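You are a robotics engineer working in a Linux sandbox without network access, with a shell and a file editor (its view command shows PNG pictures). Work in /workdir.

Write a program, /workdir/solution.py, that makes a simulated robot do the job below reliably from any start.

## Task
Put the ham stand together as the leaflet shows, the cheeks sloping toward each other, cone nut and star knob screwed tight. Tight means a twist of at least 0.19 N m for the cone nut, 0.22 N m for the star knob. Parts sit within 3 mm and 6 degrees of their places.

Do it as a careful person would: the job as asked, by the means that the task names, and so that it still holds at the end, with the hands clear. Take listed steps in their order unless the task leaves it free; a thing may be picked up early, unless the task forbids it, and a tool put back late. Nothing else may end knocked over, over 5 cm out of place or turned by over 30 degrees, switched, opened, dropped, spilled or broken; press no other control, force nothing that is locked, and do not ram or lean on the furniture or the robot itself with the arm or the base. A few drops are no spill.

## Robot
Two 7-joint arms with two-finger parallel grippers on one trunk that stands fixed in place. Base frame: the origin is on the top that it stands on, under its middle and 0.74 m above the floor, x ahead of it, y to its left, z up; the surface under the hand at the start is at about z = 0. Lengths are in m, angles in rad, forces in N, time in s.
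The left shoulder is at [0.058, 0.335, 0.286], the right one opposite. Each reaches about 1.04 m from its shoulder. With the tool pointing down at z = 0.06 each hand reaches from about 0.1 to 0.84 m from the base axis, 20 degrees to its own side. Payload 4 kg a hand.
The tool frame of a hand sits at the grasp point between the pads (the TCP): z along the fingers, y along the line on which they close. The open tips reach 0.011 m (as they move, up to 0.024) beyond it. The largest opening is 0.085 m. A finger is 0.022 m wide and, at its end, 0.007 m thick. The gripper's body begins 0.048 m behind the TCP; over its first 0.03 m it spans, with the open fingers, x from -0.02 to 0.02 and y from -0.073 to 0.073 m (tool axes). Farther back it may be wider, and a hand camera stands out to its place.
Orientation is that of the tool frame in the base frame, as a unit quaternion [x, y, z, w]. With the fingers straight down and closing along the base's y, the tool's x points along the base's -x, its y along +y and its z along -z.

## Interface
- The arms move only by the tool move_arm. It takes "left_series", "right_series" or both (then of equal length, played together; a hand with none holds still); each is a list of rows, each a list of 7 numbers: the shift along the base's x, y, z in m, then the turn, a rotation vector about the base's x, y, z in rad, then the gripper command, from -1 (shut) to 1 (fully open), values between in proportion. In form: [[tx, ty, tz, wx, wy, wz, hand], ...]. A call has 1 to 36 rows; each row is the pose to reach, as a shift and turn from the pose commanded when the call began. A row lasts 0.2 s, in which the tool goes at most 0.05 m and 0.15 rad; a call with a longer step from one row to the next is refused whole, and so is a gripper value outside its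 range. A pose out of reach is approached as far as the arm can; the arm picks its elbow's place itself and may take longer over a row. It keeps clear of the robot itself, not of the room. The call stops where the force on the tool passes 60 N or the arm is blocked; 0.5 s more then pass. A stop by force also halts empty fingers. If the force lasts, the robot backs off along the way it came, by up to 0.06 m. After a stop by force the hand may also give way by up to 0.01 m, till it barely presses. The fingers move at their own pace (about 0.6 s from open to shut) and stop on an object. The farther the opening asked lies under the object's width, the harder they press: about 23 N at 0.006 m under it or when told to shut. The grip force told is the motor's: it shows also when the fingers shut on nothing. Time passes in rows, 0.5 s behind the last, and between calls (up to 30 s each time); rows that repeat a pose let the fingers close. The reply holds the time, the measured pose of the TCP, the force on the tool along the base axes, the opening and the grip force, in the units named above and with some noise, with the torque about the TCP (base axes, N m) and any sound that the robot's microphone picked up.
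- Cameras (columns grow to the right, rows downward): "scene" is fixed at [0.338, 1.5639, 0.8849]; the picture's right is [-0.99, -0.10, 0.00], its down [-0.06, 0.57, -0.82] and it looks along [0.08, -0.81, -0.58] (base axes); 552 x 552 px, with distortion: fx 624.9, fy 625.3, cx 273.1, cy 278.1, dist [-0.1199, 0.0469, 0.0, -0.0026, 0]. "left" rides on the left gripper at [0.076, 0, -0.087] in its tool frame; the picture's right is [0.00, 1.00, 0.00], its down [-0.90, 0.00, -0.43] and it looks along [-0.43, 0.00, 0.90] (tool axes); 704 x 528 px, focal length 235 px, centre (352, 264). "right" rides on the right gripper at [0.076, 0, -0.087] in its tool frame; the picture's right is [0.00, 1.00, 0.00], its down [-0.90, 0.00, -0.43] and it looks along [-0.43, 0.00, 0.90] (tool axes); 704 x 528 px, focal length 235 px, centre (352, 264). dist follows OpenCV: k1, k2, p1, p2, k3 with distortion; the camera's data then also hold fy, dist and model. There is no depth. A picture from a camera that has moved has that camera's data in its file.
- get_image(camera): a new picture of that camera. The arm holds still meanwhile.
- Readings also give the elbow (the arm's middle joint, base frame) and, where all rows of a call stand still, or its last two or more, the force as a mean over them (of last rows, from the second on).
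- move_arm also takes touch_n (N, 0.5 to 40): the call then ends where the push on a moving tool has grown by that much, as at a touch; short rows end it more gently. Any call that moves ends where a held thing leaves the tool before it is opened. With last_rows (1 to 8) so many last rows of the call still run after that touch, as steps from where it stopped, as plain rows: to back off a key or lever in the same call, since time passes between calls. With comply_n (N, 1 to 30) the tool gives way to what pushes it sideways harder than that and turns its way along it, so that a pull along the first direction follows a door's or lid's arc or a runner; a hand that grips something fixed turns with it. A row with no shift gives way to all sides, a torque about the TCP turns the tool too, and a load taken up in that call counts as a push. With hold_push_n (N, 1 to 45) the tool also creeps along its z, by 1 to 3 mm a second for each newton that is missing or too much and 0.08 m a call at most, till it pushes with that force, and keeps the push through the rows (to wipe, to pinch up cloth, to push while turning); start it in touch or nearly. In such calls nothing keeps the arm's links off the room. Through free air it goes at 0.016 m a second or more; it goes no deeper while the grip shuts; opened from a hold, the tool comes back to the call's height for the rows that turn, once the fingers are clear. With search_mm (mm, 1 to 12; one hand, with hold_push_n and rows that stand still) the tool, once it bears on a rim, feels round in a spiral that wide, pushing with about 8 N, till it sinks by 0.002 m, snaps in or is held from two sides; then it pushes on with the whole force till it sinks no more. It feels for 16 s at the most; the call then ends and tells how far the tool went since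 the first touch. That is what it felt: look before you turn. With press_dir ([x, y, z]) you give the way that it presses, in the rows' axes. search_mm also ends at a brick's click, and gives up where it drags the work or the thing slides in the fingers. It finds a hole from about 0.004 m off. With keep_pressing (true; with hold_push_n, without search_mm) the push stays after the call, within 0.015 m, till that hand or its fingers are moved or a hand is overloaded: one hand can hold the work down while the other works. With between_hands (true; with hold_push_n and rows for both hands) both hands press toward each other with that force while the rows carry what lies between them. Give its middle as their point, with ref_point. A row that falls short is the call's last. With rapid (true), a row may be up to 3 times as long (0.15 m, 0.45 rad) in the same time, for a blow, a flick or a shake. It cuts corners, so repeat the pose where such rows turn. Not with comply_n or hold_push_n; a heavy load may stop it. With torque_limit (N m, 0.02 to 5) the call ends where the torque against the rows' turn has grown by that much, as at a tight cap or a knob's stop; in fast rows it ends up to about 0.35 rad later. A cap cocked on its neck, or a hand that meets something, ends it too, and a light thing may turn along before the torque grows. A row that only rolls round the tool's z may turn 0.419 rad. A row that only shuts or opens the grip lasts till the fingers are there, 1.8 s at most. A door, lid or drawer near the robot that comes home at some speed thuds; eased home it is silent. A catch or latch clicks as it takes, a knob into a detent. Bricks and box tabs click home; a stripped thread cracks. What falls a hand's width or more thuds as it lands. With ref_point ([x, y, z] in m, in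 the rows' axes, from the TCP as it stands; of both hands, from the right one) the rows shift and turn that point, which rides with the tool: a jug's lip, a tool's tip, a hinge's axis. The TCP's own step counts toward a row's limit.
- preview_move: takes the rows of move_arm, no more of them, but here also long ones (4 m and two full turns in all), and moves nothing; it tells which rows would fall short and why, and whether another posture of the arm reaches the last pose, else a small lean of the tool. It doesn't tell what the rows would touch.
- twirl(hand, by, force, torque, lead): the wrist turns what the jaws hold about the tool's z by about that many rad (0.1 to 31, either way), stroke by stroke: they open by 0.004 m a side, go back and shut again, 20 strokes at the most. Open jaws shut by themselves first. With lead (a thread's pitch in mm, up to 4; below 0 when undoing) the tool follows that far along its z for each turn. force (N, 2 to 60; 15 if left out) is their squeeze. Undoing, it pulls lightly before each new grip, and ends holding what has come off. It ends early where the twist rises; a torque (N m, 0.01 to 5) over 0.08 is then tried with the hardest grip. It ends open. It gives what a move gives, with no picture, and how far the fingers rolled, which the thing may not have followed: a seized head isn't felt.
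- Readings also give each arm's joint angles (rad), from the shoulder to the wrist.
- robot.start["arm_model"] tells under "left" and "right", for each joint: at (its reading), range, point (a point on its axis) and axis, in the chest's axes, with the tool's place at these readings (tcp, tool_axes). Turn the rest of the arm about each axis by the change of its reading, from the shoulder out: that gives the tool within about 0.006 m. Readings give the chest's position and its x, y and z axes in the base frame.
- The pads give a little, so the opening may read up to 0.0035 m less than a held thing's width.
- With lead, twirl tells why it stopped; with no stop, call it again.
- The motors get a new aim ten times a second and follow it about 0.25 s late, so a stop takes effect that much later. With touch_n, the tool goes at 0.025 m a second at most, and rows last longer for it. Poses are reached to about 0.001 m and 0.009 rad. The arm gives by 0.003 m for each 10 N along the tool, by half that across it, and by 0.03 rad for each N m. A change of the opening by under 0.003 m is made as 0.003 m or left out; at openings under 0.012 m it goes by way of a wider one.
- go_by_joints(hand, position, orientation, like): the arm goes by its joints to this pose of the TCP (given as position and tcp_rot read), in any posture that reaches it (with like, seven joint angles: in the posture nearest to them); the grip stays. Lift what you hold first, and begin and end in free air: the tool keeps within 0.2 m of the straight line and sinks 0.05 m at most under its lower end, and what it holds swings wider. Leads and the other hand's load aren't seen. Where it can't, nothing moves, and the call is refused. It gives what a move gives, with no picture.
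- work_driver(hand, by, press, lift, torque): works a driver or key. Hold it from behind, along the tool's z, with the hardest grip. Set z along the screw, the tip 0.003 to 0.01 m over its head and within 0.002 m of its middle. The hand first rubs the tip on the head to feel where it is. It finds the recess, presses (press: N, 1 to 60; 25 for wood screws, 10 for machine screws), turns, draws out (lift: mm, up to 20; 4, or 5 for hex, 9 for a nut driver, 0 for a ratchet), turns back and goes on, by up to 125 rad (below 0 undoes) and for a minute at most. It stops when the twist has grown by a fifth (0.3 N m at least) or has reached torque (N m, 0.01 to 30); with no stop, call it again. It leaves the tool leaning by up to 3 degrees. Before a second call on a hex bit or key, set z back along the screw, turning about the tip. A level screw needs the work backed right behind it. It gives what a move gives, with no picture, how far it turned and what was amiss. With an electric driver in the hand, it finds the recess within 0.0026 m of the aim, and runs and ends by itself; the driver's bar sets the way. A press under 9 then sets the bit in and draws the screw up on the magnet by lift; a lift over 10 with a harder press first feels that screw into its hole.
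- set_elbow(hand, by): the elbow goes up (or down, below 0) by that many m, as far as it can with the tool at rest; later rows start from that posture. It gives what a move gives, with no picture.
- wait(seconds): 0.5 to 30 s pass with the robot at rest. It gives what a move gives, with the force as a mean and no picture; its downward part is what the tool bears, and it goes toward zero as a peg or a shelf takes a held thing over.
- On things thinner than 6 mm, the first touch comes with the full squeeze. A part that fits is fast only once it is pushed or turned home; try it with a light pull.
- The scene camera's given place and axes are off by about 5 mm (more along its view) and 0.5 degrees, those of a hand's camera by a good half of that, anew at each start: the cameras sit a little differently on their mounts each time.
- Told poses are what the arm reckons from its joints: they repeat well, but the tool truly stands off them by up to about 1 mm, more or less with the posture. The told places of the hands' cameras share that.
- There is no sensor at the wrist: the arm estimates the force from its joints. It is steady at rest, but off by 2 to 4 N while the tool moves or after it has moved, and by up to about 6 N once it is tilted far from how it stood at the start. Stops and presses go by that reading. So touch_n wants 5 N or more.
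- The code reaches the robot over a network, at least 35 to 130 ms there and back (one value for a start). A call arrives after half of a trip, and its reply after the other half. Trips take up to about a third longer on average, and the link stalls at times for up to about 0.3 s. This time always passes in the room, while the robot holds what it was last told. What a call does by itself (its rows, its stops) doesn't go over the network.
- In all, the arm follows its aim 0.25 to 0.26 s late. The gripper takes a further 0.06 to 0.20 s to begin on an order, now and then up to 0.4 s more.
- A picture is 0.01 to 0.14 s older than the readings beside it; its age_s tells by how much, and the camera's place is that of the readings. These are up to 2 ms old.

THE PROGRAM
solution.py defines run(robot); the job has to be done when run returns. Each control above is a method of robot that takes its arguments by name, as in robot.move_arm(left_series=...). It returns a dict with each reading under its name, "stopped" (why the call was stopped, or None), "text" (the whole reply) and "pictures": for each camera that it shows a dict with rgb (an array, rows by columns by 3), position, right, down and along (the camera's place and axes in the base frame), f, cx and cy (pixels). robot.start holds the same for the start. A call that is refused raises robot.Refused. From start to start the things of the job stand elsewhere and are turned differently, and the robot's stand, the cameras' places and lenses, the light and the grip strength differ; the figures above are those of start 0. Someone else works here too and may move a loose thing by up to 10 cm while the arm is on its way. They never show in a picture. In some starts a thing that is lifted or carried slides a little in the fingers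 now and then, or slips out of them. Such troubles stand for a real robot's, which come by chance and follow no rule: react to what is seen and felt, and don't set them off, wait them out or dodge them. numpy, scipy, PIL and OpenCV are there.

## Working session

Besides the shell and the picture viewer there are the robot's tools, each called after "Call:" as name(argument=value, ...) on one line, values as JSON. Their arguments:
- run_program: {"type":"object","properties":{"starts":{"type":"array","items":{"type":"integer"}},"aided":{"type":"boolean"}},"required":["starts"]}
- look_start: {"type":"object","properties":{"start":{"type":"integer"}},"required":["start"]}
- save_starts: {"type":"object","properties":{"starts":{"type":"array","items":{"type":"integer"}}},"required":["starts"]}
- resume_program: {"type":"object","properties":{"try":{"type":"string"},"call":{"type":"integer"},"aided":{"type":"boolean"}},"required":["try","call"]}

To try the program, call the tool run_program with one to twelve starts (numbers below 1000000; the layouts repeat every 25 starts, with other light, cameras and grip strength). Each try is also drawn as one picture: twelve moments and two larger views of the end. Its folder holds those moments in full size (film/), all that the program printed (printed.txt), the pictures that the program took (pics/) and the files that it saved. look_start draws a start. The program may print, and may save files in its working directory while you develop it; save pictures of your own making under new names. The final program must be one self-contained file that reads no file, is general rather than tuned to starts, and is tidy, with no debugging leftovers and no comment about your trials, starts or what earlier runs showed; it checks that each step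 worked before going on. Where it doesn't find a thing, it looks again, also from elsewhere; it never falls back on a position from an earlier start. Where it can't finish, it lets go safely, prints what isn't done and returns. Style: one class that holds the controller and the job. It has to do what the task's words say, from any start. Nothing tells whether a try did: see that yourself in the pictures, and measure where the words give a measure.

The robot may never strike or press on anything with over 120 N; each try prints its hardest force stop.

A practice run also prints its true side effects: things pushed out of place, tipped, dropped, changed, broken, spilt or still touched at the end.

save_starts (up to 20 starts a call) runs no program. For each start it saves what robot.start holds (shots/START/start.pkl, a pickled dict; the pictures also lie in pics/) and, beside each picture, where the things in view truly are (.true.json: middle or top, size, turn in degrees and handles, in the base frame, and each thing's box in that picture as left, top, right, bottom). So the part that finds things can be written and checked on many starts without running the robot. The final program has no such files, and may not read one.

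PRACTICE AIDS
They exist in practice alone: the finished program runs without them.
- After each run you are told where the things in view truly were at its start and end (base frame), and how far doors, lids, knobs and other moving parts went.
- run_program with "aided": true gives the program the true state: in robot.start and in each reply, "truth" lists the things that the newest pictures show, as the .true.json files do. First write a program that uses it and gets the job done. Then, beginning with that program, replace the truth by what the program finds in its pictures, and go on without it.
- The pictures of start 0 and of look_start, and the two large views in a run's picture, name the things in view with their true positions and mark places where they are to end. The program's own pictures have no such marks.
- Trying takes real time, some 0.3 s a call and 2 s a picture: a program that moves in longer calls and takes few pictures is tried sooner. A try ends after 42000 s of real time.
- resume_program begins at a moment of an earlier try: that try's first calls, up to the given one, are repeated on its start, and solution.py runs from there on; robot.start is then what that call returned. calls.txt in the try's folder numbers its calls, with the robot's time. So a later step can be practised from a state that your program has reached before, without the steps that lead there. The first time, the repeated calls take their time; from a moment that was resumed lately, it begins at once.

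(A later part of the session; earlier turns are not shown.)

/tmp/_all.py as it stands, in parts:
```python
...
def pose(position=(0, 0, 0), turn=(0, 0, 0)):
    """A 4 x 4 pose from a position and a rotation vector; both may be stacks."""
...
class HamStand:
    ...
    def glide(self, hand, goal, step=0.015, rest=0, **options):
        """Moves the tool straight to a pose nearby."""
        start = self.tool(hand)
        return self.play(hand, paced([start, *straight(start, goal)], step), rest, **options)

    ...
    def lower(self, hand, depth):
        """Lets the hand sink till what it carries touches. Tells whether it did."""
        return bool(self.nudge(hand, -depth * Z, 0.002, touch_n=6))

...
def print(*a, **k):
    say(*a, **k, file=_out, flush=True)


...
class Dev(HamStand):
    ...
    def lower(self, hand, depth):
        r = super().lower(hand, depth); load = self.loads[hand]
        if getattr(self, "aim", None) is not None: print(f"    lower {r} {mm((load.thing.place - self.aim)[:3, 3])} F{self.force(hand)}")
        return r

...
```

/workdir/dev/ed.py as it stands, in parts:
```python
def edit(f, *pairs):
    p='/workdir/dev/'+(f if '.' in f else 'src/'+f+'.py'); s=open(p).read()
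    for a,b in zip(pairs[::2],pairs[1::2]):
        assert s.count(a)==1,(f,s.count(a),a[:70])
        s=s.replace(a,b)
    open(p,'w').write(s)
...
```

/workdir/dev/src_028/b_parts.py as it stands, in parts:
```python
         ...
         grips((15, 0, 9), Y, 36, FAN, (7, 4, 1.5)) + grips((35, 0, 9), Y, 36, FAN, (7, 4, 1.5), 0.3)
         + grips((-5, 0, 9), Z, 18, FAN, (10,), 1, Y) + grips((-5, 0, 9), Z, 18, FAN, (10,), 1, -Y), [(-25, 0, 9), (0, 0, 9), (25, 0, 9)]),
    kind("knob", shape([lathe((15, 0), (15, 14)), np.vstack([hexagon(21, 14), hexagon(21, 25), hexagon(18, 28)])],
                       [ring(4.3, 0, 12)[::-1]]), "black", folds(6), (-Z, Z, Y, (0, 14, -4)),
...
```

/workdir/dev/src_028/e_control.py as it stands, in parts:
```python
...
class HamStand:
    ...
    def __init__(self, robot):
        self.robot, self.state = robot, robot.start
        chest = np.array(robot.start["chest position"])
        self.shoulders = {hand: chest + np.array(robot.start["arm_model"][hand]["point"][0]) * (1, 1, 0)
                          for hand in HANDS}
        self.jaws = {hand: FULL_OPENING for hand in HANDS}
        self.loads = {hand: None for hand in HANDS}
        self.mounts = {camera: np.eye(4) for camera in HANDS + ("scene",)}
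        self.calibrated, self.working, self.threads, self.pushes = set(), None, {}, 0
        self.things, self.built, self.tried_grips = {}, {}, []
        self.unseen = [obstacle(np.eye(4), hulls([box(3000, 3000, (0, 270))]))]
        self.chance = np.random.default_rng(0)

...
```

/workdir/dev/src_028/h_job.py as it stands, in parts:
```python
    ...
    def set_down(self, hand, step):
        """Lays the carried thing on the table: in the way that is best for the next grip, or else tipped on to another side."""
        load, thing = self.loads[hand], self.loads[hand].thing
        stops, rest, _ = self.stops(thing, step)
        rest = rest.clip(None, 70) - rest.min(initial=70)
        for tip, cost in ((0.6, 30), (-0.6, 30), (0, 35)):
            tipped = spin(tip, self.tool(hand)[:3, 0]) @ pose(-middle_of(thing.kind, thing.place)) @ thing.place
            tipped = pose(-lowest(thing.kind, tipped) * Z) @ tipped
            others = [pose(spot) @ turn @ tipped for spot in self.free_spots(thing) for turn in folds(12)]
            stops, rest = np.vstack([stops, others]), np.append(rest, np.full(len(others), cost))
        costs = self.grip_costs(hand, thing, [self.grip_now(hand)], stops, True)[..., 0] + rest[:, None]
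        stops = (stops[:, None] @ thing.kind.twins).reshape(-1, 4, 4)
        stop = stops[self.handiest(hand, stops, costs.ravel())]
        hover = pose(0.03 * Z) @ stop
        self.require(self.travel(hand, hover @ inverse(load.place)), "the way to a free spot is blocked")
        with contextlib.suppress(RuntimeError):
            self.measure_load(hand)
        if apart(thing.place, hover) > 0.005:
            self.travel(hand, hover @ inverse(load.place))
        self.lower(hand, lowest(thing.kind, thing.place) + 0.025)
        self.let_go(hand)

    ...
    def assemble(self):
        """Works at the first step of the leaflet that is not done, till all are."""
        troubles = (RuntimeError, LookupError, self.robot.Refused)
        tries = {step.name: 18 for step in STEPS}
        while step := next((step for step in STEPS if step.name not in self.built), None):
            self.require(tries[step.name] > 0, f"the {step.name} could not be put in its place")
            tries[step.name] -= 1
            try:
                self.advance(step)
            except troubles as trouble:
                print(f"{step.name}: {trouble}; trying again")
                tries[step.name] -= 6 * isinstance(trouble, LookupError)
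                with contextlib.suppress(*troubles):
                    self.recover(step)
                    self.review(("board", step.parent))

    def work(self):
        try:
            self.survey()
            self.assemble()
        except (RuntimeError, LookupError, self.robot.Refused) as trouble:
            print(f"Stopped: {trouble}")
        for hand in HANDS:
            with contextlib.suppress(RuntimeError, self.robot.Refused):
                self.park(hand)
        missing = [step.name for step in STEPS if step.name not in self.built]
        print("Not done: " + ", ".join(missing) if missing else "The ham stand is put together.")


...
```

```bash
cd /workdir; cat dev/src/c_vision.py dev/src/c_visionb.py
```

```text
# ---------------------------------------------------------------- seeing

def make_view(picture):
    """A picture as a pinhole view: its told place, its lens and its brightness and colour planes."""
    rgb = np.asarray(picture["rgb"], np.uint8)
    focal, centre = picture["f"], np.array([picture["cx"], picture["cy"]]) - 0.5
    if picture.get("dist") is not None:
        lens = np.array([[focal, 0, centre[0]], [0, picture.get("fy", focal), centre[1]], [0, 0, 1]])
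        ideal = np.array([[focal, 0, centre[0]], [0, focal, centre[1]], [0, 0, 1]])
        rgb = cv2.undistort(rgb, lens, np.asarray(picture["dist"], float), None, ideal)
    told = pose(picture["position"])
    axes = np.column_stack([picture["right"], picture["down"], picture["along"]])
    told[:3, :3] = Rotation.from_matrix(axes).as_matrix()
    red, green, blue = cv2.split(cv2.GaussianBlur(rgb.astype(np.float32), (0, 0), 0.7))
    planes = np.dstack([(red + green + blue) / 3, 0.9 * (red - blue), 1.1 * green - 0.55 * (red + blue)])
    return Record(rgb=rgb, planes=planes, size=np.array(rgb.shape[1::-1]), focal=focal, centre=centre, told=told,
                  mount=np.eye(4), screens=[], cues={})


def eye_of(view):
    return view.told @ view.mount


def project(view, local):
    """Pixels of points given in the camera's frame, and whether they lie in the picture."""
    pixels = view.centre + view.focal * local[..., :2] / np.maximum(local[..., 2:], 1e-3)
    across, down = pixels[..., 0], pixels[..., 1]
    inside = (across > 3) & (across < view.size[0] - 4) & (down > 3) & (down < view.size[1] - 4)
    return pixels, inside & (local[..., 2] > 0.02)


def sample(image, pixels):
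    pixels = pixels.astype(np.float32)
    return cv2.remap(image, pixels[..., 0], pixels[..., 1], cv2.INTER_LINEAR, borderMode=cv2.BORDER_REPLICATE)


def screened(points, eye, planes, skin=0.0):
    """Whether a convex solid, grown by skin, stands between each point and the eye."""
    start = points @ planes[:, :3].T + planes[:, 3] - skin
    rate = (eye - points) @ planes[:, :3].T
    crossing = -start / np.where(np.abs(rate) < 1e-12, 1e-12, rate)
    enters = np.where(rate < 0, crossing, 0).max(axis=1).clip(0)
    leaves = np.where(rate >= 0, crossing, 1).min(axis=1).clip(None, 1)
    return enters < leaves


def hidden(points, eye, screens):
    """Whether any of the screens, each a pose, a model and a skin, stands between each point and the eye."""
    found = np.zeros(len(points), bool)
    for frame, screen, skin in screens:
        local = carry(inverse(frame), np.vstack([points, eye]))
        for planes in screen.planes:
            found |= screened(local[:-1], local[-1], planes, skin)
    return found


def visible_edges(model, place, view, spacing=3.0):
    """Points along the edges of a model that a view can show, with their directions and edge numbers."""
    eye = (inverse(place) @ eye_of(view))[:3, 3]
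    middles = model.ends.mean(axis=1)
    facing = dot(model.normals, unit(eye - middles)[:, None]) > 0.02
    outline = facing[:, 0] != facing[:, 1]
    spans = model.ends[:, 1] - model.ends[:, 0]
    pixels = view.focal * length(np.cross(spans, unit(eye - middles))) / length(eye - middles)
    counts = np.where(outline | (model.sharp & facing[:, 0]), np.ceil(pixels / spacing), 0).astype(int)
    edge = np.repeat(np.arange(len(counts)), counts)
    share = (np.arange(len(edge)) - np.repeat(np.cumsum(counts) - counts, counts) + 0.5) / counts[edge]
    points = model.ends[edge, 0] + share[:, None] * spans[edge]
    seen = project(view, carry(inverse(eye_of(view)) @ place, points))[1]
    for index, planes in enumerate(model.planes):
        seen &= (model.owner[edge] == index) | ~screened(points, eye, planes, 0.05 * MM)
    seen[seen] = ~hidden(carry(place, points[seen]), eye_of(view)[:3, 3], view.screens)
    edge = edge[seen]
    return Record(points=points[seen], along=unit(spans[edge]), edge=edge, share=share[seen],
                  weight=(pixels[edge] / counts[edge] / spacing), outline=outline[edge])


def nearest_edges(view, pixels, normals, reach):
    """For each pixel, how far along its normal the picture's edge lies, and how clear that edge is (0 to 1)."""
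    steps = np.arange(-2 * int(reach) - 3, 2 * int(reach) + 4) * 0.5
    line = pixels[:, None] + steps[:, None] * normals[:, None]
    aside = normals[:, None, ::-1] * (1, -1)
    profile = sum(sample(view.planes, line + shift * aside) for shift in (-1, 0, 1)) / 3
    slope = length(profile[:, 2:] - profile[:, :-2])
    before, peak, after = slope[:, :-2], slope[:, 1:-1], slope[:, 2:]
    contrast = peak / (profile[:, 2:-2, 0] + 40)
    clear = np.where((peak > before) & (peak >= after), contrast ** 2 / (contrast ** 2 + 0.035 ** 2), 0)
    merit = clear * contrast ** 0.25 * np.exp(-0.5 * (steps[2:-2] / (0.7 * reach)) ** 2)
    best = np.arange(len(pixels)), merit.argmax(axis=1)
    bend = np.minimum(before[best] - 2 * peak[best] + after[best], -1e-6)
    between = (0.25 * (before[best] - after[best]) / bend).clip(-0.25, 0.25)
    return steps[2:-2][best[1]] + between, clear[best]


def edge_terms(model, place, view, reach):
    """Gaps between a model's edges and the picture's, and their rates for a twist of the camera."""
    edges = visible_edges(model, place, view)
    if len(edges.points) < 5:
        return None
    frame = inverse(eye_of(view)) @ place
    local = carry(frame, edges.points)
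    pixels = project(view, local)[0]
    normals = unit(project(view, carry(frame, edges.points + 1e-4 * edges.along))[0] - pixels)[:, ::-1] * (1, -1)
    edges.gap, edges.clear = nearest_edges(view, pixels, normals, reach)
    depth = local[:, 2:]
    pull = view.focal / depth * np.column_stack([normals, -dot(normals, local[:, :2] / depth)])
    edges.rates = np.hstack([pull, np.cross(local, pull)])
    edges.pixels, edges.across = pixels, normals
    return edges


def twist_map(frame):
    """Takes a twist (shift, turn) about a frame's origin and axes into the frame's parent."""
    axes, origin = frame[:3, :3], frame[:3, 3]
    return np.block([[axes, np.cross(origin, axes.T).T], [np.zeros((3, 3)), axes]])


def fit(model, place, views, freedom, pivot=None, reaches=(6, 4, 3, 2, 2, 2), calibrate=False):
    """Moves a model till its edges lie on those of the views.

    freedom gives the doubt of the first guess, as three shifts and three turns about pivot.
    With calibrate, the mount that the views share is corrected too.
    Returns the place and the share of its edges that the pictures confirm.
    """
    pivot = pose(place[:3, 3]) if pivot is None else pivot
    doubt = np.concatenate([freedom, MOUNT_DOUBT if calibrate else []])
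    moved, support = np.zeros(len(doubt)), 0.0
    for reach in reaches:
        rates, gaps, weights, clear = [], [], [], []
        for view in views:
            terms = edge_terms(model, place, view, reach)
            if terms is not None:
                own = terms.rates @ twist_map(inverse(eye_of(view)) @ pivot)
                rates.append(np.hstack([own, -terms.rates]) if calibrate else own)
                gaps.append(terms.gap)
                weights.append(terms.weight)
                clear.append(terms.clear)
        if not rates:
            return place, 0.0
        rates, (gaps, weights, clear) = np.vstack(rates) * doubt, map(np.concatenate, (gaps, weights, clear))
        step = np.zeros(len(doubt))
        for scale in (reach, 0.5 * reach, 0.3 * reach, 0.3 * reach):
            trust = weights * clear / (1 + ((gaps - rates @ step) / scale) ** 2) ** 2
            step = np.linalg.solve(rates.T * trust @ rates + np.eye(len(doubt)), rates.T @ (trust * gaps) - moved)
        moved += step
        support = np.average(clear * np.exp(-0.5 * (gaps - rates @ step) ** 2), weights=weights)
        step = step * doubt
        place = pivot @ pose(step[:3], step[3:6]) @ inverse(pivot) @ place
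        if calibrate:
            views[0].mount[:] = views[0].mount @ pose(step[6:9], step[9:])
    return place, support


MOUNT_DOUBT = (0.004, 0.004, 0.004, 0.008, 0.008, 0.008)


# ---------------------------------------------------------------- searching

# Each material's warmth, greenness and lightness, as logarithms against the table's, and their spreads.
MATERIALS = {
    "table": ((-0.01, 0.0, -0.02), (0.05, 0.011, 0.13)),
    "shade": ((-0.11, -0.003, -0.45), (0.07, 0.012, 0.3)),
    "walnut": ((0.53, -0.06, -0.35), (0.17, 0.02, 0.35)),
    "beech": ((0.63, 0.07, -0.1), (0.18, 0.035, 0.45)),
    "brass": ((0.62, 0.18, -0.1), (0.22, 0.045, 0.45)),
    "blue": ((-0.56, -0.065, -0.4), (0.13, 0.025, 0.5)),
    "paper": ((0.06, 0.005, 0.3), (0.07, 0.015, 0.18)),
    "steel": ((-0.09, -0.022, 0.25), (0.08, 0.015, 0.25)),
    "black": ((-0.08, -0.027, -0.7), (0.07, 0.017, 0.35)),
}
SLANTS = 12


def read_cues(view):
    """Notes how much each pixel looks like each material, and how far it is from an edge of each slant."""
    red, green, blue = cv2.split(np.log(cv2.GaussianBlur(view.rgb.astype(np.float32), (0, 0), 1.0) + 6))
    tones = np.dstack([red - blue, green - (red + blue) / 2, (red + green + blue) / 3])
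    grey = (np.abs(tones - (0.02, 0.015, 4.9)) < (0.3, 0.07, 0.55)).all(axis=2)
    tones -= np.median(tones[grey], axis=0) if grey.any() else (0.02, 0.015, 4.9)
    fits = {name: (1 + (((tones - np.float32(mean)) / np.float32(spread)) ** 2).sum(axis=2) / 6) ** -4
            for name, (mean, spread) in MATERIALS.items()}
    total = sum(fits.values()) + 0.01
    view.cues.update({name: each / total for name, each in fits.items()})

    across, down = (cv2.Sobel(view.planes, -1, *axis) / (4 * view.planes[..., :1] + 160) for axis in ((1, 0), (0, 1)))
    slant = np.arctan2(2 * dot(across, down), dot(across, across) - dot(down, down)) / 2
    slope = 1000 * np.sqrt(dot(across, across) + dot(down, down))
    edges = cv2.Canny(np.int16(slope * np.cos(slant)), np.int16(slope * np.sin(slant)), 35, 60, L2gradient=True) > 0
    alike = [edges & (np.cos(2 * (slant - index * np.pi / SLANTS)) > np.cos(0.62)) for index in range(SLANTS)]
    view.cues["edges"] = np.float16([cv2.distanceTransform(np.uint8(~each), cv2.DIST_L2, 3).clip(0, 99) for each in alike])


def rays_of(view, across, down):
    return np.stack([across - view.centre[0], down - view.centre[1], np.full(across.shape, view.focal)], -1) / view.focal


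def depth_map(view):
    """For every second pixel, the depth of the nearest among the view's screens."""
    depth = np.full(view.size[::-1] // 2, np.inf, np.float32)
    for frame, screen, skin in view.screens:
        local = inverse(eye_of(view)) @ frame
        for corners, planes in zip(screen.solids, screen.planes):
            corners, planes = carry(local, corners), np.float32(planes @ inverse(local))
            pixels = project(view, corners)[0] / 2
            low, high = (np.clip(end, 0, view.size // 2).astype(int) for end in (pixels.min(0) - 3, pixels.max(0) + 4))
            if corners[:, 2].max() > 0.02:
                rates = np.float32(rays_of(view, *2 * np.mgrid[low[1]:high[1], low[0]:high[0]][::-1])) @ planes[:, :3].T
                crossing = (skin - planes[:, 3]) / np.where(rates == 0, 1e-9, rates)
                enters, leaves = np.where(rates < 0, crossing, 0).max(-1), np.where(rates >= 0, crossing, 9).min(-1)
                patch = depth[low[1]:high[1], low[0]:high[0]]
                np.minimum(patch, np.where(enters < leaves, enters, np.inf), out=patch)
    return depth


@functools.cache
def aspects(name):
    """How a kind of thing looks from all sides: points on its edges, on its faces and just beside its outline."""
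    kind, chance = KINDS[name], np.random.default_rng(0)
    heights, angles = np.linspace(-0.993, 0.993, 150), 2.4 * np.arange(150)
    sides = np.column_stack([np.sqrt(1 - heights ** 2) * np.cos(angles), np.sqrt(1 - heights ** 2) * np.sin(angles), heights])
    distance, found = 0.25 + kind.radius, []
    for side in sides:
        eye = pose(kind.middle + distance * side, Rotation.align_vectors([-side], [Z])[0].as_rotvec())
        view = Record(told=eye, mount=np.eye(4), size=np.array([160, 160]), centre=np.array([80, 80]), screens=[],
                      focal=60 * 0.25 / kind.radius)
        edges = visible_edges(kind.model, np.eye(4), view, 1.5)
        weights = np.cumsum(edges.weight * (1 + edges.outline))
        chosen = chance.permutation(np.searchsorted(weights, (np.arange(64) + 0.5) / 64 * weights[-1]))
        view.screens = [(np.eye(4), kind.model, 0)]
        depth = depth_map(view).clip(0, 9)
        margin = np.ones((2 * int(2 + 0.05 / kind.radius) + 1,) * 2)
        wider, widest = cv2.erode(depth, np.ones((3, 3))), cv2.erode(depth, margin)
        patches = []
        for mask in (depth < 9, (widest < 9) & (wider == 9)):
            rows, columns = np.argwhere(mask)[chance.permutation(np.linspace(0, mask.sum() - 1, 32).astype(int))].T
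            reach = np.where(depth < 9, depth, widest)[rows, columns, None]
            patches.append(carry(eye, rays_of(view, 2 * columns, 2 * rows) * reach))
        found.append((edges.points[chosen], edges.along[chosen], *patches))
    edges, along, within, beside = map(np.float32, zip(*found))
    return Record(sides=np.float32(sides), edges=edges, along=along, within=within, beside=beside)


def probe(view, local):
    """The pixels of points in the camera's frame, and whether the view shows them."""
    pixels, inside = project(view, local)
    columns, rows = np.moveaxis(np.where(inside[..., None], pixels + 0.5, 0).astype(np.intp), -1, 0)
    return rows, columns, inside & (local[..., 2] < view.depth[rows // 2, columns // 2] - 0.002)


def likeness(kind, places, views, blur, count=64, benefit=0.0):
    """How well a thing at each of these places agrees with the views: near 1 if wholly, near 0 if by chance.

    What the views hardly show is given the benefit as its value.
    """
    looks = aspects(kind.name)
    sums, weights = np.zeros((2, 3, len(places)))
    for view in views:
        frames = np.float32(inverse(eye_of(view)) @ places)
        middles = carry(frames, np.float32([kind.middle]))[:, 0]
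        scale = view.focal / np.maximum(middles[:, 2], 0.05)
        near = (np.abs(project(view, middles)[0] - view.centre) < view.centre + (scale * kind.radius)[:, None]).all(1)
        frames, scale = frames[near], scale[near]
        side = np.argmin(np.einsum("ni,nij->nj", middles[near], frames[:, :3, :3]) @ looks.sides.T, axis=1)

        local = carry(frames, looks.edges[side, :count])
        along = looks.along[side, :count] @ np.swapaxes(frames[:, :3, :3], 1, 2)
        along = along[..., :2] * local[..., 2:] - local[..., :2] * along[..., 2:]
        slants = np.rint(heading(along) * (SLANTS / np.pi) + SLANTS // 2).astype(np.intp) % SLANTS
        rows, columns, shown = probe(view, local)
        gaps = np.float32(view.cues["edges"][slants, rows, columns]) / np.float32(1 + blur * scale[:, None])
        findings = [(1 / (1 + gaps ** 2), shown)]
        for points in (looks.within, looks.beside):
            rows, columns, shown = probe(view, carry(frames, points[side, :count // 2]))
            findings.append((view.cues[kind.colour][rows, columns], shown))
        for index, (values, shown) in enumerate(findings):
            sums[index, near] += (values * shown).mean(axis=1) * scale
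            weights[index, near] += shown.mean(axis=1) * scale
    edges, within, beside = (sums + 150 * benefit) / (weights + 150)
    return 0.6 * edges + 0.4 * (within - 0.6 * beside)


def distinct(kind, places, scores, count):
    """The best places, leaving out those that lie close to a better one."""
    order = np.argsort(-scores)[:60 * count]
    corners = np.vstack([kind.middle, kind.middle + 0.6 * kind.radius * (Z if kind.round else np.eye(3))])
    marks, chosen = carry(places[order], corners), []
    while len(order) and len(chosen) < count:
        chosen.append(order[0])
        far = length(marks - marks[0]).max(axis=1) > 0.35 * kind.radius
        order, marks = order[far], marks[far]
    return places[chosen]


def climb(kind, places, views, freedom, chance):
    """Lets the most promising guesses grope their way to the best agreement. Returns a few, the best one first.

    freedom weighs the shifts along and the turns about the base's axes by which they may move.
    """
    size = 0.004 + 0.1 * min(kind.radius, 0.12)
    places = distinct(kind, places, likeness(kind, places, views, size, 32), 60)
    for stage in range(12):
        blur = size * 0.8 ** stage
        steps = chance.normal(size=(20, len(places), 6)) * blur * np.repeat([1, 1.6 / kind.radius], 3) * freedom
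        steps *= chance.uniform(size=steps.shape) < np.linspace(0, 1, 20)[:, None, None] ** 0.5
        middles = carry(places, kind.middle[None])[:, 0]
        tried = pose(middles + steps[..., :3], steps[..., 3:]) @ pose(-middles) @ places
        scores = likeness(kind, tried.reshape(-1, 4, 4), views, 0.7 * blur).reshape(20, -1)
        places = distinct(kind, tried[scores.argmax(axis=0), np.arange(len(places))], scores.max(axis=0),
                          max(4, int(60 * 0.75 ** stage)))
    return places


def variants(kind, places):
    """Some guesses, the best two of them turned end for end, and the best one slid along its length."""
    middles = carry(places[:2], kind.middle[None])[:, 0]
    slid = places[0] @ pose(kind.radius * np.outer((-0.12, -0.06, 0.06, 0.12), X))
    return places if kind.round else np.vstack([places, pose(middles, np.pi * Z) @ pose(-middles) @ places[:2], slid])


def settle(kind, places, views, freedom, pivot=None, known=()):
    """Fits a few guesses to the edges. Returns the best one and its merit.

    A close call goes to the first guess, or to one that lies near a known place.
    """
    fitted, support = map(np.array, zip(*(fit(kind.model, place, views, freedom, pivot) for place in places)))
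    merits = likeness(kind, fitted, views, 0.5 * MM) * (0.4 + support)
    ways = [min((length(shift) + 0.03 * turn for shift, turn, _ in (misfit(kind, each, place) for place in known)), default=0)
            for each in fitted]
    best = np.argmax(merits + 0.02 * (np.arange(len(merits)) == 0) - 8 * np.array(ways))
    idle_turn = kind.smooth * turn_between(np.eye(4), inverse(fitted[best]) @ places[0])[2]
    return fitted[best] @ spin(idle_turn), merits[best]


def on_table(spots, radius, views):
    """Whether the views show some of the table's top at a radius round these spots."""
    rings, top, seen = np.float32(spots[:, None] + ring(radius, 0, 6)), 0, 0
    for view in views:
        rows, columns, shown = probe(view, carry(np.float32(inverse(eye_of(view))), rings))
        top += (shown * (view.cues["table"] + view.cues["shade"])[rows, columns]).sum(axis=1)
        seen += shown.sum(axis=1)
    return top >= 0.15 * seen
```

```bash
cd /workdir; cat dev/src/d_motion.py; python3 - <<'E'
import ast,collections,re
s=open('solution.py').read()
t=ast.parse(s)
defs=set()
for n in ast.walk(t):
    if isinstance(n,(ast.FunctionDef,ast.ClassDef)): defs.add(n.name)
for n in t.body:
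    if isinstance(n,ast.Assign):
        for x in ast.walk(n.targets[0]):
            if isinstance(x,ast.Name): defs.add(x.id)
    if isinstance(n,(ast.Import,ast.ImportFrom)):
        for a in n.names: defs.add(a.asname or a.name)
for d in sorted(defs):
    c=len(re.findall(r'\b'+d+r'\b',s))
    if c<2: print('unused',d)
for f in ast.walk(t):
    if isinstance(f,ast.FunctionDef):
        st={x.id for x in ast.walk(f) if isinstance(x,ast.Name) and isinstance(x.ctx,ast.Store)}|{a.arg for a in f.args.args}
        ld={x.id for x in ast.walk(f) if isinstance(x,ast.Name) and isinstance(x.ctx,ast.Load)}
        u=st-ld-{'_','self'}
        if u: print(f.name,u)
print(max(map(len,s.splitlines())), sum(len(l)>130 for l in s.splitlines()), sum(len(l)>120 for l in s.splitlines()))
print(re.findall(r'open\(|pickle|truth|json',s))
E
```

```text
# ---------------------------------------------------------------- the arms

HANDS = ("left", "right")
UPPER_ARM, FOREARM, WRIST_TO_TCP, FULL_OPENING = 0.4208, 0.3143, 0.3095, 0.085
CAMERA = pose((0.076, 0, -0.087), (0, -0.442, 0)) @ spin(np.pi / 2)
MAST = hulls([lathe((52, 0), (52, 90), count=12), box((-160, 60), 64, (85, 120)),
              np.vstack([box((-45, 5), 30, (110, 120)), box((-300, -170), 60, (690, 700))])])
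COLUMN = hulls([lathe((55, 0), (55, 345), count=12)])


def posture(shoulder, tools):
    """Elbow, wrist and last joint of an arm with its elbow up, and its slack: below 0 it is out of its range."""
    along = tools[..., :3, 2]
    wrist = tools[..., :3, 3] - WRIST_TO_TCP * along
    stretch, line = length(wrist - shoulder), unit(wrist - shoulder)
    side = unit(np.cross(Z, line))
    out = (UPPER_ARM ** 2 - FOREARM ** 2 + stretch ** 2) / (2 * stretch)
    rise = np.sqrt((UPPER_ARM ** 2 - out ** 2).clip(0))
    elbow = shoulder + out[..., None] * line + rise[..., None] * np.cross(line, side)
    forearm = unit(wrist - elbow)
    hinge = unit(np.cross(forearm, along))
    bend, twist = np.arccos(dot(forearm, along).clip(-1, 1)), np.arccos(dot(side, hinge).clip(-1, 1))
    roll = np.arctan2(dot(np.cross(hinge, -tools[..., :3, 1]), along), dot(hinge, -tools[..., :3, 1]))
    slack = np.min([(0.730 - stretch) / 0.04, (stretch - 0.25) / 0.04, (bend - 0.25) / 0.25, (1.98 - bend) / 0.25,
                    (2.0 - twist) / 0.4, (2.9 - np.abs(roll)) / 0.4, (2.5 - np.abs(heading(line))) / 0.4,
                    (dot(elbow - shoulder, np.cross(side, Z)) - 0.03) / 0.05,
                    (length((wrist - shoulder)[..., :2]) - 0.13) / 0.06], axis=0)
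    return Record(elbow=elbow, wrist=wrist, roll=roll, slack=slack)


def to_polar(shoulder, tool):
    """A tool pose as the wrist's bearing and distance, the TCP's height, the tool's lean (2) and its roll."""
    arm = posture(shoulder, tool)
    bearing = heading(arm.wrist - shoulder)
    local = (spin(-bearing) @ tool)[:3, :3]
    lean = unit(np.cross(-Z, local[:, 2])) * np.arccos(np.clip(-local[2, 2], -1, 1))
    roll = heading(Rotation.from_rotvec(-lean).apply(local[:, 0]))
    roll -= 2 * np.pi * np.round((roll + arm.roll) / (2 * np.pi))
    return np.array([bearing, length((arm.wrist - shoulder)[:2]), tool[2, 3], lean[0], lean[1], roll])


def from_polar(shoulder, polar):
    tools = spin(polar[:, 0]) @ pose(turn=polar[:, [3, 4, 4]] * (1, 1, 0)) @ spin(polar[:, 5]) @ spin(np.pi, X)
    outward = np.column_stack([np.cos(polar[:, 0]), np.sin(polar[:, 0])])
    tools[:, :2, 3] = shoulder[:2] + polar[:, 1:2] * outward + WRIST_TO_TCP * tools[:, :2, 2]
    tools[:, 2, 3] = polar[:, 2]
    return tools


def polar_span(change):
    """About how far the hand moves, in m, for a change of polar coordinates."""
    return length(change * (0.6, 1, 1, 0.3, 0.3, 0.2))


def polar_path(stations):
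    legs = [np.linspace(start, end, int(polar_span(end - start) / 0.012) + 2)[1:]
            for start, end in zip(stations, stations[1:])]
    return np.vstack([stations[0], *legs])


def detours(first, last, chance):
    """Stations between two polar poses: the direct way, ways at several heights, then ways drawn by chance."""
    def lifted(polar, height):
        height = max(height, polar[2])
        rise = height + WRIST_TO_TCP * np.cos(length(polar[3:5])) - 0.286
        nearest = 0.08 + np.sqrt(max(FOREARM ** 2 - (UPPER_ARM - rise) ** 2, 0))
        farthest = np.sqrt(max(0.72 ** 2 - rise ** 2, 0.04))
        return np.array([polar[0], np.clip(polar[1], nearest, farthest), height, *polar[3:]])

    yield [first, last]
    for height in (0.3, 0.38, 0.46, 0.24, 0.19, 0.14, 0.0):
        yield [first, lifted(first, height), lifted(last, height), last]
    while True:
        middle = first + chance.uniform(size=6) * (last - first) + chance.normal(size=6) * (0.2, 0.1, 0, 0.2, 0.2, 0.3)
        heights = chance.uniform(0.1, 0.55) * chance.uniform(0.3, 1, size=3)
        yield [first, lifted(first, heights[0]), lifted(middle, heights[1]), lifted(last, heights[2]), last]


def paced(tools, step):
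    """Rows along a path, at most a step apart, that start and end gently."""
    tools = np.array(tools)
    ways = np.maximum(length(np.diff(tools[:, :3, 3], axis=0)), length(turn_between(tools[:-1], tools[1:])) / 3)
    along = np.append(0, np.cumsum(ways + 1e-9))
    count = int(along[-1] / step) + 3
    speeds = np.minimum(np.minimum(np.arange(count), np.arange(count)[::-1]) + 1, 3)
    at = (np.cumsum(speeds) / speeds.sum() * along[-1]).clip(None, along[-1])
    turns = Slerp(along, Rotation.from_matrix(tools[:, :3, :3]))(at).as_rotvec()
    return pose(np.column_stack([np.interp(at, along, tools[:, axis, 3]) for axis in range(3)]), turns)


def straight(start, end, step=0.01):
    """Poses from one to another, the first left out."""
    shift, turn = end[:3, 3] - start[:3, 3], turn_between(start, end)
    count = int(max(length(shift) / step, length(turn) / (4 * step))) + 1
    share = np.arange(1, count + 1)[:, None] / count
    tools = pose(turn=share * turn) @ start
    tools[:, :3, 3] = start[:3, 3] + share * shift
    return tools


def hand_balls(opening):
    """The hand as balls (x, y, z, radius) in the tool's frame."""
    tip, half = fingertip(opening), opening / 2
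    balls = [(0, 0, z, 0.04) for z in (-0.11, -0.14, -0.17, -0.2, -0.24)]
    balls += [(0, 0, -0.3, 0.06), (0.083, 0, -0.095, 0.026), (-0.038, 0, -0.095, 0.028), (0.068, 0, -0.149, 0.022)]
    for side in (1, -1):
        balls += [(0, side * 0.02, -0.07, 0.022), (0.068, side * 0.03, -0.149, 0.022)]
        balls += [(x, side * (half + y), tip, 0) for x in (-0.0105, 0.0105) for y in (0, 0.007)]
        balls += [(x, side * (half + 0.004), tip - back, 0.004)
                  for x in (-0.007, 0, 0.007) for back in (0.004, 0.012, 0.02, 0.028)]
        knuckles = np.linspace((half + 0.013, tip - 0.038), (0.054 + 0.12 * opening, -0.06 - 0.2 * opening), 5)
        balls += [(x, side * y, z, 0.01) for x in (-0.01, 0.01) for y, z in knuckles]
    return np.array(balls)


def hand_screens(opening):
    """The hand as solids that hide things from its own camera."""
    tip, half = fingertip(opening) / MM, opening / 2 / MM
    finger = [box(23, (half + 1.5, half + 8), (tip - 38, tip + 1)),
              np.vstack([box(16, (half + 7, half + 11), (tip - 6, tip)), box(22, (half + 4, half + 17), (tip - 52, tip - 36))]),
              np.vstack([box(39, (half - 5, half + 7), (tip - 52, tip - 46)), box(39, (6, 20), (-95, -85))]),
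              np.vstack([box(30, (half + 5, half + 29), (tip - 56, tip - 46)), box(30, (20, 78), (-110, -80))])]
    palm = np.vstack([box(34, 34, (-60, -52)), ring(38, -110, 8), ring(38, -76, 8)])
    return hulls([palm] + [solid * (1, side, 1) for solid in finger for side in (1, -1)])


def limb_balls(shoulder, elbow, wrist):
    """Balls along an arm from its shoulder to its wrist, wider about the elbow, whose place is less sure."""
    share = np.linspace(0.15, 1, 7)[:, None]
    elbow, wrist = elbow[..., None, :], wrist[..., None, :]
    centres = np.concatenate([shoulder + share * (elbow - shoulder), wrist + share * (elbow - wrist)], axis=-2)
    return centres, 0.05 + 0.025 * np.tile(share[:, 0], 2)


def obstacle(frame, model):
    corners = np.vstack(model.solids)
    middle = (corners.min(axis=0) + corners.max(axis=0)) / 2
    return Record(planes=[planes @ inverse(frame) for planes in model.planes], middle=carry(frame, middle[None])[0],
                  radius=length(corners - middle).max())


def clearance(centres, radii, obstacles, far=0.05):
    """For each set of balls, the least gap to the table and to the obstacles, up to far."""
    radii = np.broadcast_to(radii, centres.shape[:-1])
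    gaps = np.minimum(centres[..., 2] - radii, far)
    for each in obstacles:
        near = length(centres - each.middle) < each.radius + radii + far
        if near.any():
            points = np.vstack([centres[near].T, np.ones(near.sum())])
            depth = np.min([(planes @ points).max(axis=0) for planes in each.planes], axis=0)
            gaps[near] = np.minimum(gaps[near], depth - radii[near])
    return gaps.min(axis=-1)
unused __init__
139 1 33
[]
```

```bash
cd /workdir/dev; python3 - <<'E'
from ed import *
edit('e_control','''        self.robot, self.state = robot, robot.start
''','''        self.robot, self.state = robot, robot.start
        self.troubles = (RuntimeError, LookupError, robot.Refused)
''')
edit('h_job','''        with contextlib.suppress(RuntimeError):
            if self.loads[hand]:
                self.glide(hand, pose(0.04''','''        with contextlib.suppress(*self.troubles):
            if self.loads[hand]:
                self.glide(hand, pose(0.04''',
'''        with contextlib.suppress(RuntimeError):
            if self.loads[hand]:
                self.lower(hand, 0.3)''','''        with contextlib.suppress(*self.troubles):
            if self.loads[hand]:
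                self.lower(hand, 0.3)''',
'''        troubles = (RuntimeError, LookupError, self.robot.Refused)
''','',
'except troubles as trouble','except self.troubles as trouble',
'contextlib.suppress(*troubles)','contextlib.suppress(*self.troubles)',
'except (RuntimeError, LookupError, self.robot.Refused) as trouble','except self.troubles as trouble',
'contextlib.suppress(RuntimeError, self.robot.Refused)','contextlib.suppress(*self.troubles)')
edit('c_vision','''

MOUNT_DOUBT = (0.004, 0.004, 0.004, 0.008, 0.008, 0.008)
''','',
'''# ---------------------------------------------------------------- seeing
''','''# ---------------------------------------------------------------- seeing

MOUNT_DOUBT = (0.004, 0.004, 0.004, 0.008, 0.008, 0.008)

''')
edit('b_parts',''' 1, -Y), [(-25, 0, 9), (0, 0, 9), (25, 0, 9)]),''',''' 1, -Y),
         [(-25, 0, 9), (0, 0, 9), (25, 0, 9)]),''')
E
cd ..; dev/build.sh; diff -r dev/src dev/src_028; tail -c 200 dev/src/c_vision.py | cat -A | tail -5; head -5 dev/src/c_visionb.py; cd dev; timeout 500 python3 mock.py 3 2>&1 | tail -5; cd ..; dev/build.sh; cat dev/fin.py
```

```text
1739 solution.py
diff -r dev/src/b_parts.py dev/src_028/b_parts.py
155,156c155
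<          + grips((-5, 0, 9), Z, 18, FAN, (10,), 1, Y) + grips((-5, 0, 9), Z, 18, FAN, (10,), 1, -Y),
<          [(-25, 0, 9), (0, 0, 9), (25, 0, 9)]),
---
>          + grips((-5, 0, 9), Z, 18, FAN, (10,), 1, Y) + grips((-5, 0, 9), Z, 18, FAN, (10,), 1, -Y), [(-25, 0, 9), (0, 0, 9), (25, 0, 9)]),
diff -r dev/src/c_vision.py dev/src_028/c_vision.py
5,7d4
< MOUNT_DOUBT = (0.004, 0.004, 0.004, 0.008, 0.008, 0.008)
< 
< 
156a154,156
> 
> 
> MOUNT_DOUBT = (0.004, 0.004, 0.004, 0.008, 0.008, 0.008)
diff -r dev/src/e_control.py dev/src_028/e_control.py
19d18
<         self.troubles = (RuntimeError, LookupError, robot.Refused)
diff -r dev/src/h_job.py dev/src_028/h_job.py
269c269
<         with contextlib.suppress(*self.troubles):
---
>         with contextlib.suppress(RuntimeError):
275c275
<         with contextlib.suppress(*self.troubles):
---
>         with contextlib.suppress(RuntimeError):
326a327
>         troubles = (RuntimeError, LookupError, self.robot.Refused)
333c334
<             except self.troubles as trouble:
---
>             except troubles as trouble:
336c337
<                 with contextlib.suppress(*self.troubles):
---
>                 with contextlib.suppress(*troubles):
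344c345
<         except self.troubles as trouble:
---
>         except (RuntimeError, LookupError, self.robot.Refused) as trouble:
347c348
<             with contextlib.suppress(*self.troubles):
---
>             with contextlib.suppress(RuntimeError, self.robot.Refused):
t$
        place = pivot @ pose(step[:3], step[3:6]) @ inverse(pivot) @ place$
        if calibrate:$
            views[0].mount[:] = views[0].mount @ pose(step[6:9], step[9:])$
    return place, support$


# ---------------------------------------------------------------- searching

# Each material's warmth, greenness and lightness, as logarithms against the table's, and their spreads.
built 8 calls 477 troubles
114s
1739 solution.py
"""fin.py RUN: true end errors of the parts in the board's frame and relative to the parent (aided runs)"""
from lib import *
for d in sorted(glob.glob(f'/workdir/runs/0{sys.argv[1]}*')):
    if not os.path.exists(d+'/pics.pkl'): continue
    P=pickle.load(open(d+'/pics.pkl','rb'));T=P[-1]['truth']
    if not T: continue
    g=lambda n:[t for t in T if t['name']==n]
    if not g('ham stand board'): continue
    b=g('ham stand board')[0];B=pose((*b['centre'][:2],0),np.radians(b['yaw'])*Z);out=[]
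    for n,at in (('stand post',(135,0,106)),('stand arm',(100,0,187)),('star knob',(135,0,210)),('hoof rest',(65,0,219))):
        for t in g(n): out.append(f"{n[-4:]} {mm(carry(inverse(B),np.array([t['centre']]))[0]-np.array(at)*MM)} t{t['tilt']}")
    say(d[-3:],*out)
```

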